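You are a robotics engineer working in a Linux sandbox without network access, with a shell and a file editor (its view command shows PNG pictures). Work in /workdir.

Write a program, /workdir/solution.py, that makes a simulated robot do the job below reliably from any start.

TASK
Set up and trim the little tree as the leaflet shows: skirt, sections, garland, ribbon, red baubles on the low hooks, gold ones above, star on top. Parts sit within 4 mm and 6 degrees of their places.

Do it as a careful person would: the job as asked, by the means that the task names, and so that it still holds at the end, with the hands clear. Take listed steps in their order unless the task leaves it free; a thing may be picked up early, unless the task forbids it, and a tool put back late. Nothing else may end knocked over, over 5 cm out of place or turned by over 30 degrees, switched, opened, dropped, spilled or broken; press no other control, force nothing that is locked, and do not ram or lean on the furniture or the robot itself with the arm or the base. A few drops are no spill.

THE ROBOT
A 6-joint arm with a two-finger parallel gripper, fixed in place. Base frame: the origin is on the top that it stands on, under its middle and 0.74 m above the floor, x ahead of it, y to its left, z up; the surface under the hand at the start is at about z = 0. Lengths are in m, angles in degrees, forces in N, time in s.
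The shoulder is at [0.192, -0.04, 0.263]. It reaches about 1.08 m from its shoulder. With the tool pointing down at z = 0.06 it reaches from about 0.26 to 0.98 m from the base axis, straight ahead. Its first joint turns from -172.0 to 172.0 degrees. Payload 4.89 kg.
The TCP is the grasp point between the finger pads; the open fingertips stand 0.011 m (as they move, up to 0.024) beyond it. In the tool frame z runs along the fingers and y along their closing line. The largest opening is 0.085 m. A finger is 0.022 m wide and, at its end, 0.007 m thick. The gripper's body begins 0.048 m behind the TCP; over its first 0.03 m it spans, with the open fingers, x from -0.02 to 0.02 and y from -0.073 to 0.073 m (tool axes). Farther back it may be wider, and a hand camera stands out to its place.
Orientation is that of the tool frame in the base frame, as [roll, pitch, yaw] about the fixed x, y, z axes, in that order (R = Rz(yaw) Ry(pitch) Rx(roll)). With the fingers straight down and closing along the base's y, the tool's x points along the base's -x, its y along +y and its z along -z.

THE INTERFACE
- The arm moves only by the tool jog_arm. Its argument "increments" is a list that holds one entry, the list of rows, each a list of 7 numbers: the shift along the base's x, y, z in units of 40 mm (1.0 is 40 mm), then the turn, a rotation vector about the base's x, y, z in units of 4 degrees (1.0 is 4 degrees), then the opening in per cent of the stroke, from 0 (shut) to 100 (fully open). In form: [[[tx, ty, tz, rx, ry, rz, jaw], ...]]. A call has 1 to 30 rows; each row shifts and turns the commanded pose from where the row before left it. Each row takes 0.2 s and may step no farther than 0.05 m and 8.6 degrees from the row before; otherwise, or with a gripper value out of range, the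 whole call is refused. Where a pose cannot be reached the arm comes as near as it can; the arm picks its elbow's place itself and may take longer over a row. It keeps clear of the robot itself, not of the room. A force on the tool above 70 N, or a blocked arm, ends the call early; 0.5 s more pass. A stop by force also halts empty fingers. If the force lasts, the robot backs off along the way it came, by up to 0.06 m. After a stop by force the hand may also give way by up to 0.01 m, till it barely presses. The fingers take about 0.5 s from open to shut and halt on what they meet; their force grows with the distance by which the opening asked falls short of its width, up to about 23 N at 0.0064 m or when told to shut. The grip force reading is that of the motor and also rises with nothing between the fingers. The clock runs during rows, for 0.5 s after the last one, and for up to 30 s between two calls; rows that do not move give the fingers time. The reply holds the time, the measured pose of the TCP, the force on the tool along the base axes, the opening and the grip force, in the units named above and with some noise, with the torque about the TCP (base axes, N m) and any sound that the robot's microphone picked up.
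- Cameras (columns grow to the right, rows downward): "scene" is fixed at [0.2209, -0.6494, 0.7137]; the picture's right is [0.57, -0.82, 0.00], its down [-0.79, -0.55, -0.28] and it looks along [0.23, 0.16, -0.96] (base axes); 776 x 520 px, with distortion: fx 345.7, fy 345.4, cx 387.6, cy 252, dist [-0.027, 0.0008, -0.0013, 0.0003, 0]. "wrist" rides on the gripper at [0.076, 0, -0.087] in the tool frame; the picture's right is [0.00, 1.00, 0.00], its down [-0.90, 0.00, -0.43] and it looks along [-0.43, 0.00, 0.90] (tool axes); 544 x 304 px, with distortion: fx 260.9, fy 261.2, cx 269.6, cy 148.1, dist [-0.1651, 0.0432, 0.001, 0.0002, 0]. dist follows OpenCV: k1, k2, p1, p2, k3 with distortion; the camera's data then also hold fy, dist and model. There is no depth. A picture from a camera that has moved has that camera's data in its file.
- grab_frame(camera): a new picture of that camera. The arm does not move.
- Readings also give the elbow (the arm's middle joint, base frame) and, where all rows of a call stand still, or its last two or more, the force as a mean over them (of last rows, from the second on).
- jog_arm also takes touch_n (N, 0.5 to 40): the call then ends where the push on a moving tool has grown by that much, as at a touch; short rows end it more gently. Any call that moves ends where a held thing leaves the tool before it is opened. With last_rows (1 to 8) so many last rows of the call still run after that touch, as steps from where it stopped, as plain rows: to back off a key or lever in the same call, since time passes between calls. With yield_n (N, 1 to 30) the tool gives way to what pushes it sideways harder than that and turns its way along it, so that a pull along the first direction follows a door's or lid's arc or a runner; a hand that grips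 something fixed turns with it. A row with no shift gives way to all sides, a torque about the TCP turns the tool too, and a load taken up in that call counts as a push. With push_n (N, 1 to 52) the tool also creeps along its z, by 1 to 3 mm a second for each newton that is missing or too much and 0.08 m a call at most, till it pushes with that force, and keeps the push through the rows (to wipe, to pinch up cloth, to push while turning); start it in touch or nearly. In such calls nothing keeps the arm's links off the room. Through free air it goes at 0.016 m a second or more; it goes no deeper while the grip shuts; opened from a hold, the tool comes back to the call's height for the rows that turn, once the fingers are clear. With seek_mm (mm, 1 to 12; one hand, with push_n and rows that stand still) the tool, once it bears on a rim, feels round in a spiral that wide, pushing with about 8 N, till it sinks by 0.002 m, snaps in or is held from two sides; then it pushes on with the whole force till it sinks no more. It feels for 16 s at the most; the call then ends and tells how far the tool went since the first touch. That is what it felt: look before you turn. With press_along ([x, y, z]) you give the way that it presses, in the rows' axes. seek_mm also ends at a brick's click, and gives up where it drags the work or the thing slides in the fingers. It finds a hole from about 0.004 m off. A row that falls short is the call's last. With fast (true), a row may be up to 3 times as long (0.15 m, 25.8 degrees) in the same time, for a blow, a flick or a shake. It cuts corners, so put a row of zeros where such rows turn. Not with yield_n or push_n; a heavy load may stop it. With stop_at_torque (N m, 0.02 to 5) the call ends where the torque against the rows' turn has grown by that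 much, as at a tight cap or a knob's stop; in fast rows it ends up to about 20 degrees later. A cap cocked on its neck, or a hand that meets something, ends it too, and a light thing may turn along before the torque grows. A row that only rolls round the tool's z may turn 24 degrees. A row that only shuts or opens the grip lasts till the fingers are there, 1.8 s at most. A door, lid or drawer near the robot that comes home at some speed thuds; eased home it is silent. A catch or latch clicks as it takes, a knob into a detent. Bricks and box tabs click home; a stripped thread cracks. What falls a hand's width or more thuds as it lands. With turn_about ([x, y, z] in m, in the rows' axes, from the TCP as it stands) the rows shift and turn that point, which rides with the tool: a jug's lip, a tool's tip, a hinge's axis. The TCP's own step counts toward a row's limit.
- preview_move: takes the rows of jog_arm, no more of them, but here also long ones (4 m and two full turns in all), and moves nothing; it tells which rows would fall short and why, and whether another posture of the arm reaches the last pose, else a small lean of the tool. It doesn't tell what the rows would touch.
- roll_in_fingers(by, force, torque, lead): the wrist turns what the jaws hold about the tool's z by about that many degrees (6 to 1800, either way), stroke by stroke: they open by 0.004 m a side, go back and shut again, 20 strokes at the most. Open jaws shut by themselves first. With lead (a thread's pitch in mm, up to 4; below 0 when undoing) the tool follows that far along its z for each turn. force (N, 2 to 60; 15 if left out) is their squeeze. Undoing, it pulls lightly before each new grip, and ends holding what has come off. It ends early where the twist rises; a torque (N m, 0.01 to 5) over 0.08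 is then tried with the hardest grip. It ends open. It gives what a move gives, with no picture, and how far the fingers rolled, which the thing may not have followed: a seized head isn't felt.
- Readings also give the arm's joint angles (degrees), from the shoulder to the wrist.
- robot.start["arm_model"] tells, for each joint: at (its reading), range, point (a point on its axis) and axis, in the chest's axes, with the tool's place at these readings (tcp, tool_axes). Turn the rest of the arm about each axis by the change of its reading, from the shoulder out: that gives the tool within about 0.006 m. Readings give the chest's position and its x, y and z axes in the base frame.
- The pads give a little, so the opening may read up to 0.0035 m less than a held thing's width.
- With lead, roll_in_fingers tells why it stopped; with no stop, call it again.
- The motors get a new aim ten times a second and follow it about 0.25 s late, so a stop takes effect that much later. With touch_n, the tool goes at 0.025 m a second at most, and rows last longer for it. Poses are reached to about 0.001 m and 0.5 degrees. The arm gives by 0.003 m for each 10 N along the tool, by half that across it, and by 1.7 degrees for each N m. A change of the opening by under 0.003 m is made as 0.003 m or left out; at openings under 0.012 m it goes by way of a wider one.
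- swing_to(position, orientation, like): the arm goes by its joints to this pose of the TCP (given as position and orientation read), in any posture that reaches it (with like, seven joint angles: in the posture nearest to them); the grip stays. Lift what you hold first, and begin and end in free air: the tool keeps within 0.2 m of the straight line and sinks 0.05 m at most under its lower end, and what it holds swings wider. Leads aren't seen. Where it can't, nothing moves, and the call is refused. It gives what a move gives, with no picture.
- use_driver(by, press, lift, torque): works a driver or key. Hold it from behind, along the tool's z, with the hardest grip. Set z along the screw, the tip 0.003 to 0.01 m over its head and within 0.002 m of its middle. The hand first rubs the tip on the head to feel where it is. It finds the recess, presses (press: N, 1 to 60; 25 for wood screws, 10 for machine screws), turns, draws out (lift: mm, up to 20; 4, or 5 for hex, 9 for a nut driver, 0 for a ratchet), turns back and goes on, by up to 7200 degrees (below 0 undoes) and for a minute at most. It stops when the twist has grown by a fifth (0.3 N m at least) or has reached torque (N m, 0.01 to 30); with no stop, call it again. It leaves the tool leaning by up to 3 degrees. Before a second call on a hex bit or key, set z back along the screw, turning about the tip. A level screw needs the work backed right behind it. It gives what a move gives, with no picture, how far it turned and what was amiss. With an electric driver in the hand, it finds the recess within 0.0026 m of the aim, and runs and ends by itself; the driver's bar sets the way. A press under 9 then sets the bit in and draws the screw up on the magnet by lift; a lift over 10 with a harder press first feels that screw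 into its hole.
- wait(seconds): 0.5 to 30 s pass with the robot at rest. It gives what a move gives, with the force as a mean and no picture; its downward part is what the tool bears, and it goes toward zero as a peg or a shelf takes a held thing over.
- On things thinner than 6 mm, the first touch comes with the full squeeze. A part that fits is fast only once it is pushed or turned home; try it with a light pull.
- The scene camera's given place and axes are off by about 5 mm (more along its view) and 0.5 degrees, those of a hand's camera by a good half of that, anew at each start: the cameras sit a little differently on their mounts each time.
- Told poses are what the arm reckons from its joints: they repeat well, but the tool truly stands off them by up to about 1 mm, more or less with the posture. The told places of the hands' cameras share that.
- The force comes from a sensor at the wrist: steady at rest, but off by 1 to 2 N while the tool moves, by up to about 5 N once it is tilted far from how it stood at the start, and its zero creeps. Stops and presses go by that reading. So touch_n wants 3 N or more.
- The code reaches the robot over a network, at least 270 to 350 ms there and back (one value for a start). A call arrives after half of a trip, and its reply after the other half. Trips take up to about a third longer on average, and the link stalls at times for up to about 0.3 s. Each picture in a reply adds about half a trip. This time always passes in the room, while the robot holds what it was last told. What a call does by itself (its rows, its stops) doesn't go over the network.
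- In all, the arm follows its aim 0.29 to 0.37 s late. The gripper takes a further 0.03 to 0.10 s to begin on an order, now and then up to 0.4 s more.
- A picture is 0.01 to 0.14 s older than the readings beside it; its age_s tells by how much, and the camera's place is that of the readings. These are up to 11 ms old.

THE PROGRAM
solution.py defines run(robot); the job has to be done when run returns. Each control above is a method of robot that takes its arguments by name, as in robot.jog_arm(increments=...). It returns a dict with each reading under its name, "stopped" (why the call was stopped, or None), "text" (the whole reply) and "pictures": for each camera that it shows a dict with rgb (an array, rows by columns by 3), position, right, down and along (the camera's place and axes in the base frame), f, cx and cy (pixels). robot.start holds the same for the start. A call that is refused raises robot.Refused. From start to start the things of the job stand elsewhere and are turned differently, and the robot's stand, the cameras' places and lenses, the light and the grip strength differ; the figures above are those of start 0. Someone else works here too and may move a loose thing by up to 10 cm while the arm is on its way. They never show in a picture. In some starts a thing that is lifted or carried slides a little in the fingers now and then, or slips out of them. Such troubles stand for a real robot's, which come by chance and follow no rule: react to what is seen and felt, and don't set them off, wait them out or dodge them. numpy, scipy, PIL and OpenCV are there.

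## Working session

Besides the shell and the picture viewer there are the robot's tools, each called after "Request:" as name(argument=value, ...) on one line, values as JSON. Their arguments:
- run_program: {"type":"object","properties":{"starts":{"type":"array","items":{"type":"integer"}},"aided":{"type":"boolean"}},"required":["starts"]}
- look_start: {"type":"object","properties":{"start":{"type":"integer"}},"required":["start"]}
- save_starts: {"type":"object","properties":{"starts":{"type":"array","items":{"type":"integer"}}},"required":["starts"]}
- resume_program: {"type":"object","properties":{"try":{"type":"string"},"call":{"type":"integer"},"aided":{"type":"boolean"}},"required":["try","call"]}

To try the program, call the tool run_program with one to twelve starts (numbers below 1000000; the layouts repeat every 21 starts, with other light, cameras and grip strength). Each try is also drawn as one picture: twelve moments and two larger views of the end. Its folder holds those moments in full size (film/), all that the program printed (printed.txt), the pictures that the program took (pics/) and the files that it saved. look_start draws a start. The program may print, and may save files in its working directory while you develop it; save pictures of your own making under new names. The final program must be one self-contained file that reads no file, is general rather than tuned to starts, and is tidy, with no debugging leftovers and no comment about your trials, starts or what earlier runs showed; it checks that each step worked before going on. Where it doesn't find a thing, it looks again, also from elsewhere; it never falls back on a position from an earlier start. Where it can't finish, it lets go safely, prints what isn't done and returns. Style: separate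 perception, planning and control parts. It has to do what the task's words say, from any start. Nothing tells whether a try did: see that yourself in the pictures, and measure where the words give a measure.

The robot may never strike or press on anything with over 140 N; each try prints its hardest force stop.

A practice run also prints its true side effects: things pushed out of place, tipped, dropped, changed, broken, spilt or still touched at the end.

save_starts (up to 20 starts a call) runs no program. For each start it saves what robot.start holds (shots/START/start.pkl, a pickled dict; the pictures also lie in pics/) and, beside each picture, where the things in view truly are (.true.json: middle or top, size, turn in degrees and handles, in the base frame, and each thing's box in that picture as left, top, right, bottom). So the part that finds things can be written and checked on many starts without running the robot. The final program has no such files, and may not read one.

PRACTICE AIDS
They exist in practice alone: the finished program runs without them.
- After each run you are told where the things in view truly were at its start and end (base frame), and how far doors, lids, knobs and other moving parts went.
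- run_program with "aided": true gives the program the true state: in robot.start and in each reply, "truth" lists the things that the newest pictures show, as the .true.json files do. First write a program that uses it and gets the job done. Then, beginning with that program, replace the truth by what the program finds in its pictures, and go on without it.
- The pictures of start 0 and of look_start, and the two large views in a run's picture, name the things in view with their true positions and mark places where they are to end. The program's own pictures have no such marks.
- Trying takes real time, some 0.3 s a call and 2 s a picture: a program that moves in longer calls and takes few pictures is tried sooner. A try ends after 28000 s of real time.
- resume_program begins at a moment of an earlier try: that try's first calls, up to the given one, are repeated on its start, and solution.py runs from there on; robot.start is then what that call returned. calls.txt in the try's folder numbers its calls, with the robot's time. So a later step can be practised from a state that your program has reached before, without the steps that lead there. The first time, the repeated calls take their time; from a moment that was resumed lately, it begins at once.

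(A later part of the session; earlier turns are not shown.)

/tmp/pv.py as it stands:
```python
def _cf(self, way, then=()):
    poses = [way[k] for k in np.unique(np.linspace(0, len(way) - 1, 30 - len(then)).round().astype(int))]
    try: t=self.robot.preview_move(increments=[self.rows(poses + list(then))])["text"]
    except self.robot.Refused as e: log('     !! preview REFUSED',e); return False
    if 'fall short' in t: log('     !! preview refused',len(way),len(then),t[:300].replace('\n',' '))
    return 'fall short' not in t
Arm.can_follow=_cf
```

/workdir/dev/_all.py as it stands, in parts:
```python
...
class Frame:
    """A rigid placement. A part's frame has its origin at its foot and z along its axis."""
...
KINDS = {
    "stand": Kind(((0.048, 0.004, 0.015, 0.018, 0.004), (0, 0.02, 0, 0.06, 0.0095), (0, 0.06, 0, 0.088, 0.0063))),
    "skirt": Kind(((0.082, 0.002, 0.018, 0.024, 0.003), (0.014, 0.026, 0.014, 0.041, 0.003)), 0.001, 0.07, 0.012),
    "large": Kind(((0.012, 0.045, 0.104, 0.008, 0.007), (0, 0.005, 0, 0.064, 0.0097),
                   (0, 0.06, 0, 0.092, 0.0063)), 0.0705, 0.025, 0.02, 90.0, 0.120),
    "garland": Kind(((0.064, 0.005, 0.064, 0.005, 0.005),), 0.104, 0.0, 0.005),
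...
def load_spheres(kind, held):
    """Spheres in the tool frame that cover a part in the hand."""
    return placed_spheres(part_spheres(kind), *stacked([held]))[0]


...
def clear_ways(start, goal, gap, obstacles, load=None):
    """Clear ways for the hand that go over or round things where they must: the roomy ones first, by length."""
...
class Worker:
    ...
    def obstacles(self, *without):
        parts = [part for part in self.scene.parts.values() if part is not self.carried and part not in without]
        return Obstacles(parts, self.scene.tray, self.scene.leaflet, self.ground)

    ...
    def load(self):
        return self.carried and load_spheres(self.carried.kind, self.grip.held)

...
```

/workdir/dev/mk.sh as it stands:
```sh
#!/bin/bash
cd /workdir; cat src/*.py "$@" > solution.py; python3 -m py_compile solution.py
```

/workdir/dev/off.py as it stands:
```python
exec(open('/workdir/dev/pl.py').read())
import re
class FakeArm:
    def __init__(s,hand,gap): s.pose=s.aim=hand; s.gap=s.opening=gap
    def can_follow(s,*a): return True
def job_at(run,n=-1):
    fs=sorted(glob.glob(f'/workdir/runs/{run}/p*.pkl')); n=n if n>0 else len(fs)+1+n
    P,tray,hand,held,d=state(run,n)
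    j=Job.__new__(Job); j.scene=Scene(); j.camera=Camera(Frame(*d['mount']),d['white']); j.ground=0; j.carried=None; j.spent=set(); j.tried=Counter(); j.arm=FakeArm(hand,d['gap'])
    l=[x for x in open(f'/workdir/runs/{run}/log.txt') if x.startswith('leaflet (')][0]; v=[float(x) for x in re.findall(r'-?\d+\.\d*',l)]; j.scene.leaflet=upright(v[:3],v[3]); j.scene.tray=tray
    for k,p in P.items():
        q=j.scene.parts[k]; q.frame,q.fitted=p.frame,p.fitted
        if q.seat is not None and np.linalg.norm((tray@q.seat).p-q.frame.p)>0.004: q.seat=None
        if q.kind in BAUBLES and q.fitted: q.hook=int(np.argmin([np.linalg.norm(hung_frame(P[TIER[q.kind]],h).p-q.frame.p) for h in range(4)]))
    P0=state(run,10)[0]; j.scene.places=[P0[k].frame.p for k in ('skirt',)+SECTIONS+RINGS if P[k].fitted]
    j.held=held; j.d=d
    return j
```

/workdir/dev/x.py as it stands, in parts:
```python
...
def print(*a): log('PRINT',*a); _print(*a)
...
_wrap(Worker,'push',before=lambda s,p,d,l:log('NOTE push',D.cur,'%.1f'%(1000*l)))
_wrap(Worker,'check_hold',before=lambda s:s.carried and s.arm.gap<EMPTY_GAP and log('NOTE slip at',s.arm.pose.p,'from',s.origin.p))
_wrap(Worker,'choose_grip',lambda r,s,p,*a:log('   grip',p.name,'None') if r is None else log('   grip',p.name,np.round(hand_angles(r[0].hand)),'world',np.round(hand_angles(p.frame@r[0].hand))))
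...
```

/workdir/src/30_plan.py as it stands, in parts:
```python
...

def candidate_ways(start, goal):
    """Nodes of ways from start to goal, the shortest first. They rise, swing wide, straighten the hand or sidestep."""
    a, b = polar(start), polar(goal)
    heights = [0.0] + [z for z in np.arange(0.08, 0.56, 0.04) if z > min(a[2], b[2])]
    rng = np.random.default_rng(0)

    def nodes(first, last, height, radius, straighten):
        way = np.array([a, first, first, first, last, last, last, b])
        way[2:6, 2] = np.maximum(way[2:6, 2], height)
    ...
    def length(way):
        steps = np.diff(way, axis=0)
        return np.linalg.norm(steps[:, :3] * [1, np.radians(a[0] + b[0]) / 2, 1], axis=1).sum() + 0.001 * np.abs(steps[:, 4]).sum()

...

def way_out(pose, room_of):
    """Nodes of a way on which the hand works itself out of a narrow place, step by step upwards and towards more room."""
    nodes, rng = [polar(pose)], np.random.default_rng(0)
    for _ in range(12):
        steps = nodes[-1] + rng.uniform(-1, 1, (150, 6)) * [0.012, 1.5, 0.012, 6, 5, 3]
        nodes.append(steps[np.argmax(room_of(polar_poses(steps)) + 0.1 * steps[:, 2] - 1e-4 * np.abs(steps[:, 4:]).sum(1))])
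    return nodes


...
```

```bash
cd /workdir && cat dev/fin.py; grep -v "  fix\|  #\|jog" runs/054_start139/log.txt | cut -c1-230 | sed -n 31,70p; sed -n 1,233p src/24_find.py | grep -n "def measure_hanging" -A 42
```

```text
# end state from the last pictures' truth (aided runs)
import glob,pickle,sys,numpy as np
Z={'skirt':.023,'large':.117,'garland':.1095,'middle':.188,'ribbon':.184,'small':.262,'star':.333}
w=lambda a,p=90:(a+p/2)%p-p/2
for run in sorted(glob.glob(f'/workdir/runs/{sys.argv[1]}*')):
    fs=sorted(glob.glob(run+'/p*.pkl')); T={}; st=None; B={}
    for f in fs[:8]+fs[-16:]:
        for t in pickle.load(open(f,'rb'))['truth']:
            k=[k for k in list(Z)+['stand'] if k in t['name'].split()]
            if k: T[k[0]]=t
            elif 'mini' in t['name'] and t['centre'][2]>.045: B[t['name'].split()[1],round(np.degrees(np.arctan2(*(np.array(t['centre'])-T['large']['centre'])[1::-1]))/90-T['large']['yaw']/90)%4]=t
    c=np.array(T['large']['centre']); y=T['large']['yaw']; out=[]
    for k,z in Z.items():
        d=1000*np.linalg.norm(np.array(T[k]['centre'])-[c[0],c[1],z]); out.append('%s %.0f/%d'%(k[:3],d,T[k].get('tilt',0))+('y%d'%w(T[k]['yaw']-y) if k in('middle','star') else ''))
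    e=[(1000*np.linalg.norm(np.array(t['centre'])-[c[0]+r*np.cos(np.radians(y+90*h)),c[1]+r*np.sin(np.radians(y+90*h)),z]),t['tilt'],abs(w(t['yaw']-y))) for (k,h),t in B.items() for r,z in [(.1205,.051) if k=='red' else (.0955,.125)]]
    L=open(run+'/log.txt').read().split('\n')
    print(run.split('/')[-1][4:],' '.join(out),'| baubles',len(e),np.max(e,0).round() if e else '',L[-2][4:],'push',sum('NOTE push' in l for l in L),'shift',sum('NOTE shift' in l for l in L),'lean',sum('NOTE lean' in l for l in L))
== gold t 1114.2 cpu 111
   grip gold bauble 3 [-90.  41.  -0.] world [-18.  41.  -0.]
     shut to 0.0281
     hung 0.53 [ 1.  -0.5 -0.5] lat -2.5 err -2 0 -2 y-11 tilt 3/1
     lean -0.3 err -3 0 -1 y-11 tilt 0/1
== gold t 1160.9 cpu 115
   grip gold bauble 1 [100. -26.   0.] world [172. -26.   0.]
     shut to 0.0281
     hung 0.42 [1.2 0.4 0. ] lat -3.9 err -1 -1 -1 y-1 tilt 4/0
     lean -0.6 err -2 -1 -1 y0 tilt 0/0
== star t 1229.7 cpu 125
     hung 0.66 [-0.2  0.5  0.1] lat -2.8 err -2 0 -2 y-1 tilt 3/1
     lean 2.4 err -2 -0 -2 y-1 tilt 0/1
     hung 0.60 [ 1.9 -1.  -0.7] lat -3.4 err 0 -0 -2 y-1 tilt 3/2
     lean 0.5 err -1 1 -1 y-0 tilt 0/2
     hung 0.63 [-0.2  1.1  0.1] lat 0.2 err -2 -1 -2 y-0 tilt 0/1
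     lean 1.9 err -1 -1 -2 y0 tilt 0/1
     hung 0.56 [ 0.1 -1.3 -0.9] lat -2.0 err -1 -1 -2 y-12 tilt 2/1
     lean -0.1 err -2 0 -1 y-11 tilt 0/1
     hung 0.55 [-1.1 -0.5 -0.3] lat 2.6 err -1 -0 -2 y2 tilt 3/1
     lean -0.7 err -1 -0 -1 y2 tilt 0/1
     hung 0.70 [-0.4  1.  -0. ] lat 0.9 err -2 -2 -2 y2 tilt 1/0
     lean -0.7 err -2 -1 -2 y0 tilt 0/0
     hung 0.37 [-1.6  1.1  0.6] lat -0.7 err 1 1 -1 y-0 tilt 1/0
     lean -0.1 err -0 -0 -1 y1 tilt 0/0
     hung 0.69 [-0.5  0.3 -0.3] lat -0.7 err 0 0 -2 y0 tilt 1/1
     lean -1.1 err -0 -0 -2 y1 tilt 0/1
   grip star [-20.  55.  -0.] world [52. 55.  0.]
     shut to 0.018
== final t 1333.0 cpu 131
PRINT The tree is set up and trimmed.
FINAL bauble tilts [1, 1, 0, 1, 0, 1, 1, 1]
END t 1339.3 cpu 131
216:def measure_hanging(view, kind, hung):
217-    """How a bauble hangs on its hook. It can lean to either side of the wire and hardly any other way."""
218-    return measure([view], outline_of(kind), hung, doubts(3, 1.2, 1, 1, 3, 3), hung.raised(BALL_RADIUS))
219-
220-
221-def measure_lean(view, kind, hung):
222-    """How far a hanging bauble leans to the side, seen from outside the tree; 0 if its loop cannot be made out."""
223-    outline = ball_outline(kind) if kind == "red" else ball(BALL_RADIUS * UP, BALL_RADIUS, 40, LIGHT)
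224-    frame = measure([view], outline, hung, doubts(3, 2, 2, 0, 0, 0)).frame
225-    fix = measure([view], loop_outline(), frame, doubts(0, 1.5, 1.5, 2, 5, 4), frame.raised(BALL_RADIUS))
226-    return float(np.degrees(np.arcsin((hung.inverse() @ fix.frame).R[0, 2]))) * (fix.share > 0.15)
227-
228-
229-def measure_section(views, outline, frame):
230-    """A section on the tree, where it is free to turn. A large turn counts only if it fits clearly better."""
231-    near = measure(views, outline, frame, doubts(1.5, 1.5, 0.7, 0, 0, 1.5))
232-    far = measure(views, outline, frame, doubts(1.5, 1.5, 0.7, 0, 0, 20), draws=3000)
233-    return far if far.hits > 1.3 * near.hits + 1 else near
```

```bash
cd /workdir && for r in 044 045 046 047 048 050 051; do python3 dev/fin.py $r 2>/dev/null | sed 's/ ski.*| / /'; done | cut -c1-110; grep -n "p03[0-9]\|fix gold" runs/054_start139/log.txt | sed -n 1,5p; awk '/== gold t 1114/,/== gold t 1160/' runs/054_start139/log.txt | cut -c1-220
```

```text
start104 baubles 0  t 2496.0 cpu 431 push 0 shift 0 lean 0
start105 baubles 0  t 2393.1 cpu 380 push 1 shift 0 lean 0
start106 baubles 0  t 385.4 cpu 98 push 0 shift 0 lean 0
start107 baubles 0  t 394.3 cpu 102 push 0 shift 0 lean 0
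start108 baubles 0  t 669.3 cpu 132 push 0 shift 0 lean 0
start109 baubles 0  t 968.8 cpu 155 push 0 shift 0 lean 0
start110 baubles 0  t 1318.6 cpu 181 push 2 shift 0 lean 0
start111 baubles 0  t 1228.4 cpu 170 push 1 shift 0 lean 0
start112 baubles 0  t 1853.0 cpu 282 push 3 shift 0 lean 0
start113 baubles 0  t 1015.2 cpu 146 push 1 shift 0 lean 0
start1 baubles 0  t 563.4 cpu 127 push 0 shift 3 lean 0
start2 baubles 0  t 690.3 cpu 197 push 0 shift 3 lean 0
start3 baubles 0  t 2130.4 cpu 830 push 0 shift 3 lean 0
start3 baubles 0  t 510.8 cpu 119 push 0 shift 3 lean 0
start4 baubles 0  t 475.3 cpu 111 push 0 shift 2 lean 0
start117 baubles 0  t 812.2 cpu 106 push 0 shift 0 lean 0
start118 baubles 8 [2. 1. 3.] t 1680.5 cpu 311 push 0 shift 2 lean 3
start119 baubles 0  t 2393.1 cpu 220 push 3 shift 0 lean 0
start120 baubles 8 [1. 1. 2.] t 2861.4 cpu 1244 push 0 shift 1 lean 3
start121 baubles 8 [2. 2. 3.] t 1734.9 cpu 232 push 1 shift 4 lean 10
start136 baubles 8 [1. 2. 1.] t 1032.5 cpu 133 push 0 shift 0 lean 1
start137 baubles 8 [1. 1. 1.] t 1068.6 cpu 151 push 0 shift 0 lean 2
start138 baubles 8 [1. 1. 2.] t 1032.8 cpu 139 push 0 shift 0 lean 2
start139 baubles 3 [1. 1. 1.] t 1966.8 cpu 613 push 0 shift 13 lean 0
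start140 baubles 8 [1. 2. 1.] t 1332.8 cpu 238 push 0 shift 0 lean 0
start141 baubles 8 [1. 1. 4.] t 1664.0 cpu 249 push 0 shift 1 lean 3
start142 baubles 8 [2. 1. 1.] t 1101.4 cpu 142 push 1 shift 0 lean 3
start143 baubles 8 [1. 1. 1.] t 1016.2 cpu 139 push 0 shift 0 lean 3
start144 baubles 8 [1. 2. 2.] t 1392.2 cpu 212 push 0 shift 1 lean 4
start145 baubles 8 [2. 1. 2.] t 1161.5 cpu 166 push 3 shift 0 lean 0
start146 baubles 8 [1. 1. 1.] t 1049.0 cpu 131 push 0 shift 0 lean 0
89:  # p030_gold_take_close_on t 1016.2 hand [ 0.2   -0.303  0.071] [-18.  41.  -0.]
90:     fix gold OK 0.75/65 [ 0.1623 -0.2919  0.0049] yaw 71.7 tilt 0.2 err -2 -1 -1 y-0 tilt 0/0 
94:  # p031_gold_take_gauge t 1026.8 hand [ 0.188 -0.3    0.065] [-18.  41.   0.]
95:     fix gold OK 0.68/49 [ 0.176  -0.2975  0.0334] yaw 73.0 tilt 3.5 err -3 -0 -2 y1 tilt 3/4 change [-1.8  1.5  0. ] [0.3 3.5 1.2]
96:  # p032_gold_bring_gauge t 1044.3 hand [ 0.234 -0.629  0.146] [-106.   40.    4.]
== gold t 1114.2 cpu 111
  # p040_gold_hang_measure_hooks t 1119.6 hand [ 0.377 -0.532  0.268] [-19.   5.   0.]
     fix middle OK 0.48/64 [ 0.2797 -0.4977  0.1441] yaw -19.2 tilt 0.0 err -1 -1 -0 y1 tilt 0/0 
  # p041_gold_locate_sight t 1125.5 hand [ 0.155 -0.255  0.153] [  0. -20.  -0.]
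     fix tray OK 0.69/170 [ 0.1989 -0.2551 -0.    ] yaw 71.9 tilt 0.0  
   grip gold bauble 3 [-90.  41.  -0.] world [-18.  41.  -0.]
  # p042_gold_take_close_on t 1131.5 hand [ 0.214 -0.26   0.072] [-18.  41.   0.]
     fix gold OK 0.46/65 [ 0.1769 -0.2488  0.0053] yaw 72.0 tilt 0.0 err -2 -4 0 y-13 tilt 0/15 
     jog {'touch_n': 5} t 1134.4 [0.1994, -0.2567, 0.0519] left [-0.7  0.8 -0. ] F [-0.7, 2.9, 1.7] gap 0.0339 None
     jog {'touch_n': 5} t 1138.1 [0.1864, -0.2522, 0.0367] left [-0.2  0.4  0.1] F [-0.9, 2.1, 1.7] gap 0.0339 None
     shut to 0.0281
  # p043_gold_take_gauge t 1142.1 hand [ 0.202 -0.257  0.064] [-18.  41.  -0.]
     fix gold OK 0.53/40 [ 0.1903 -0.257   0.0324] yaw 72.9 tilt 12.2 err -3 -0 -1 y-13 tilt 12/14 change [-3.3  1.3 -0.1] [-1.8 11.8  1. ]
  # p044_gold_bring_gauge t 1149.0 hand [ 0.41  -0.548  0.146] [-10.  42.  16.]
     fix gold OK 0.50/40 [ 0.398  -0.5406  0.1154] yaw 71.3 tilt 1.7 err -4 0 -2 y-12 tilt 2/2 change [-0.6  1.1  0.1] [-1.   1.3  0.4]
  # p045_gold_hang_check_bauble t 1160.9 hand [ 0.424 -0.549  0.251] [-20.  30.   0.]
     hung 0.53 [ 1.  -0.5 -0.5] lat -2.5 err -2 0 -2 y-11 tilt 3/1
     fix gold OK 0.53/65 [ 0.3704 -0.5276  0.0954] yaw 70.6 tilt 2.5 err -2 0 -2 y-11 tilt 3/1 
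     lean -0.3 err -3 0 -1 y-11 tilt 0/1
== gold t 1160.9 cpu 115
```

```bash
cd /workdir && cat dev/land.py | head -30; for r in 036 038 039 040 041 042 043 048 051; do grep -H "NOTE slip" -A1 runs/${r}_*/log.txt 2>/dev/null | grep -v "^--" | paste - - | sed 's/runs\///g; s/\/log.txt[:-]/ /g; s/NOTE slip at//; s/[0-9]*_start[0-9]* PRINT Trouble: the//; s/slipped out.*//' ; done | cut -c1-150
```

```text
import glob,pickle,re,sys,numpy as np
for run in sorted(glob.glob(f'/workdir/runs/{sys.argv[1]}*')):
    L=open(run+'/log.txt').read().split('\n'); out=[]
    for i,l in enumerate(L):
        m=re.match(r'NOTE drop (\w+).*?\[(.*?)\]',l)
        if not m: continue
        p=np.array(m[2].split(),float); t=None
        for x in L[i+1:i+40]:
            q=re.search(r'# (p\d+\w+)',x)
            if q:
                T=[t for t in pickle.load(open(f'{run}/{q[1]}.pkl','rb'))['truth'] if m[1] in t['name'].split()]
                if m[1] in ('red','gold'): T=[t for t in T if t.get('tilt',0)>12]
                if T: t=T[0]; break
        out.append('%s h%.0f'%(m[1],100*p[2])+(' d%.0f z%.0f t%d'%(100*np.linalg.norm((t['centre']-p)[:2]),1000*t['centre'][2],t.get('tilt',0)) if t else ' ?'))
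    print(run.split('/')[-1],'; '.join(out)); print('   ',[l[6:] for l in L if l.startswith('PRINT') and 'slipped' not in l and 'Not in place: red bauble 1, red bauble 2, red bauble 3, red bauble 4, gold' not in l])
038_start56  [ 0.3365 -0.8464  0.2009] from [ 0.3418 -0.9079  0.    ]	 large section 
039_start62  [ 0.2875 -0.2356  0.1489] from [ 0.2166 -0.1646  0.01  ]	 star 
039_start63  [ 0.42   -0.2761  0.1369] from [ 0.4204 -0.2765 -0.    ]	 middle section 
039_start67  [ 0.3621 -0.5637  0.1788] from [ 0.422  -0.6402 -0.    ]	 skirt 
039_start70  [ 0.3294 -0.8354  0.2033] from [ 0.3241 -0.9254 -0.    ]	 large section 
039_start70  [ 0.379  -0.0902  0.1288] from [ 0.3039 -0.0137 -0.    ]	 ribbon 
039_start70  [ 0.4652 -0.5603  0.0628] from [ 0.1539 -0.3403  0.0051]	 red bauble 2 
042_start94  [ 0.4503 -0.3416  0.2464] from [ 0.415  -0.3045  0.    ]	 middle section 
042_start94  [ 0.1499 -0.3388  0.4805] from [ 0.2434 -0.2635  0.0052]	 red bauble 3 
042_start94  [ 0.2196 -0.3278  0.084 ] from [ 0.2    -0.3585  0.005 ]	 gold bauble 1 
042_start94  [ 0.2705 -0.3318  0.2441] from [ 0.2177 -0.1712  0.01  ]	 star 
042_start95  [ 0.2305 -0.6082  0.1078] from [ 0.1959 -0.6465 -0.    ]	 garland 
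042_start95  [ 0.2206 -0.402   0.1206] from [ 0.2415 -0.4004  0.005 ]	 red bauble 2 
042_start95  [ 0.2346 -0.6772  0.1497] from [ 0.1959 -0.4031  0.005 ]	 gold bauble 2 
042_start95  [ 0.2771 -0.3923  0.2369] from [ 0.2083 -0.2603  0.01  ]	 star 
043_start100  [ 0.2732 -0.36    0.3993] from [ 0.2497 -0.3054  0.0055]	 red bauble 2 
043_start101  [ 0.1881 -0.6     0.3222] from [ 0.2261 -0.5768 -0.    ]	 garland 
043_start101  [ 0.2307 -0.3853  0.1597] from [ 0.2502 -0.3825  0.0052]	 red bauble 2 
043_start101  [ 0.1811 -0.4017  0.1985] from [ 0.204  -0.3895  0.0052]	 gold bauble 2 
043_start101  [ 0.2763 -0.3756  0.2174] from [ 0.208  -0.2478  0.01  ]	 star 
043_start102  [ 0.4942 -0.4387  0.2398] from [ 0.1684 -0.3745  0.0057]	 red bauble 2 
043_start102  [ 0.1461 -0.3848  0.1208] from [ 0.1256 -0.3921  0.0056]	 gold bauble 2 
043_start102  [ 0.1313 -0.3246  0.1727] from [ 0.0961 -0.251   0.01  ]	 star 
043_start103  [ 0.2789 -0.235   0.1452] from [ 0.2122 -0.2377  0.0051]	 red bauble 4 
043_start103  [ 0.277  -0.2741  0.0925] from [ 0.2837 -0.2353  0.0177]	 red bauble 4 
043_start103  [ 0.1298 -0.6379  0.1207] from [ 0.1693 -0.3739  0.0056]	 gold bauble 1 
043_start96  [ 0.2926 -0.8658  0.2028] from [ 0.3179 -0.9105  0.    ]	 large section 
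043_start96  [ 0.2821 -0.334   0.3605] from [ 0.179  -0.2578  0.0055]	 red bauble 4 
043_start96  [ 0.1594 -0.3684  0.1996] from [ 0.0741 -0.3588  0.0051]	 gold bauble 1 
043_start97  [ 0.1211 -0.4155  0.1996] from [ 0.1527 -0.3325  0.0058]	 gold bauble 1 
043_start98  [ 0.33   -0.3151  0.0688] from [ 0.2632 -0.307   0.005 ]	 red bauble 3 
043_start98  [ 0.222  -0.5332  0.3602] from [ 0.2175 -0.3054  0.0052]	 gold bauble 3 
043_start99  [ 0.3069 -0.3079  0.2795] from [ 0.2177 -0.2342  0.0057]	 red bauble 4 
043_start99  [ 0.2533 -0.3283  0.1441] from [ 0.1577 -0.317   0.0057]	 gold bauble 2 
043_start99  [ 0.2754 -0.2711  0.3294] from [ 0.2048 -0.1802  0.01  ]	 star 
051_start139  [ 0.3469 -0.6104  0.1806] from [ 0.4331 -0.6759 -0.    ]	 skirt 
051_start140  [ 0.3269 -0.8545  0.2015] from [ 0.3418 -0.9064 -0.    ]	 large section 
051_start140  [ 0.4356 -0.3209  0.2811] from [ 0.462  -0.0595 -0.    ]	 small section 
051_start141  [ 0.2691 -0.0973  0.0525] from [ 0.259  -0.0587 -0.    ]	 ribbon 
051_start141  [ 0.3279 -0.0964  0.1819] from [ 0.2607 -0.0618 -0.    ]	 ribbon 
051_start141  [ 0.3446 -0.0164  0.0524] from [ 0.3092  0.0035 -0.    ]	 ribbon 
051_start141  [ 0.1901 -0.4178  0.1021] from [ 0.1498 -0.3628  0.0053]	 gold bauble 1 
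051_start144  [ 0.1344 -0.4464  0.1415] from [ 0.1413 -0.4358  0.0058]	 gold bauble 1 
051_start144  [ 0.2121 -0.3211  0.1277] from [ 0.0905 -0.3076  0.0054]	 gold bauble 4 
051_start144  [ 0.5037 -0.0337  0.045 ] from [ 0.4534 -0.0342  0.0168]	 gold bauble 1 
```

```bash
cd /workdir && dev/mk.sh && cat > /tmp/t28.py <<'EOF'
exec(open('/workdir/dev/off.py').read())
from multiprocessing import Pool
def one(run):
    out=[]
    fs=sorted(glob.glob(f'/workdir/runs/{run}/p*.pkl'))
    for a,b in zip(fs,fs[1:]):
        if 'take_gauge' in a and 'bring_gauge' in b:
            j=job_at(run,int(a.split('/')[-1][1:4])); db=pickle.load(open(b,'rb'))
            goal=Frame(np.array(db['tcp']),Rotation.from_euler('xyz',db['ori'],degrees=True).as_matrix())
            part=[p for p in j.scene.parts.values() if p.name==j.d['carried']][0]
            t0=time.time(); w=next(clear_ways(j.arm.pose,goal,j.d['gap'],j.obstacles(part),load_spheres(part.kind,j.held)),None)
            if w:
                z=np.array([(f@j.held).p[2] for f in w]); out.append((part.kind,z.max(),z.mean(),len(w),time.time()-t0))
    return out
if __name__=='__main__':
    if len(sys.argv)>1: exec(open(sys.argv[1]).read())
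    runs=[r.split('/')[-1] for r in sorted(glob.glob('/workdir/runs/051_*'))]
    R=sum(Pool(4).map(one,runs),[])
    for k in KINDS:
        v=np.array([r[1:] for r in R if r[0]==k])
        if len(v): print(k,len(v),'max z pct',np.round(np.percentile(v[:,0],[25,50,75,90,100]),2),'mean z %.3f len %.0f cpu %.1f'%tuple(v[:,1:].mean(0)))
EOF
nproc; OMP_NUM_THREADS=1 python3 /tmp/t28.py
```

```text
2
skirt 11 max z pct [0.13 0.14 0.14 0.14 0.14] mean z 0.104 len 29 cpu 0.4
large 11 max z pct [0.14 0.14 0.14 0.14 0.16] mean z 0.112 len 45 cpu 0.3
garland 11 max z pct [0.21 0.21 0.24 0.28 0.33] mean z 0.168 len 51 cpu 1.1
middle 11 max z pct [0.21 0.21 0.23 0.23 0.24] mean z 0.159 len 43 cpu 1.1
ribbon 11 max z pct [0.28 0.29 0.29 0.29 0.31] mean z 0.195 len 68 cpu 0.6
small 11 max z pct [0.31 0.31 0.31 0.31 0.31] mean z 0.179 len 59 cpu 0.5
red 55 max z pct [0.05 0.13 0.21 0.31 0.49] mean z 0.111 len 60 cpu 2.3
gold 42 max z pct [0.15 0.22 0.26 0.33 0.43] mean z 0.163 len 68 cpu 2.1
star 10 max z pct [0.33 0.34 0.35 0.36 0.37] mean z 0.224 len 46 cpu 0.4
```

```bash
cd /workdir && python3 - <<'EOF'
import re
s=open('/workdir/src/30_plan.py').read()
f=s[s.index('def candidate_ways'):s.index('def way_out')]
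f=f.replace('''        return np.linalg.norm(steps[:, :3] * [1, np.radians(a[0] + b[0]) / 2, 1], axis=1).sum() + 0.001 * np.abs(steps[:, 4]).sum()''',
'''        legs = np.linalg.norm(steps[:, :3] * [1, np.radians(a[0] + b[0]) / 2, 1], axis=1) + 0.001 * np.abs(steps[:, 4])
        return legs @ (1 + 5 * (way[1:, 2] + way[:-1, 2]))''')
open('/tmp/alt1.py','w').write(f)
EOF
OMP_NUM_THREADS=1 python3 /tmp/t28.py /tmp/alt1.py
```

```text
skirt 11 max z pct [0.12 0.13 0.14 0.14 0.14] mean z 0.101 len 31 cpu 0.5
large 11 max z pct [0.14 0.14 0.14 0.14 0.16] mean z 0.112 len 45 cpu 0.5
garland 11 max z pct [0.2  0.21 0.24 0.28 0.33] mean z 0.166 len 50 cpu 1.3
middle 11 max z pct [0.21 0.21 0.22 0.23 0.24] mean z 0.158 len 43 cpu 1.2
ribbon 11 max z pct [0.28 0.29 0.29 0.31 0.31] mean z 0.190 len 70 cpu 0.9
small 11 max z pct [0.31 0.31 0.31 0.31 0.31] mean z 0.179 len 59 cpu 0.7
red 55 max z pct [0.05 0.13 0.2  0.27 0.49] mean z 0.109 len 61 cpu 2.5
gold 42 max z pct [0.13 0.21 0.25 0.32 0.37] mean z 0.157 len 69 cpu 2.2
star 10 max z pct [0.34 0.34 0.35 0.35 0.36] mean z 0.213 len 51 cpu 0.6
```

```bash
cd /workdir && dev/mk.sh dev/x.py /tmp/pv.py
```

```text
(no output)
```

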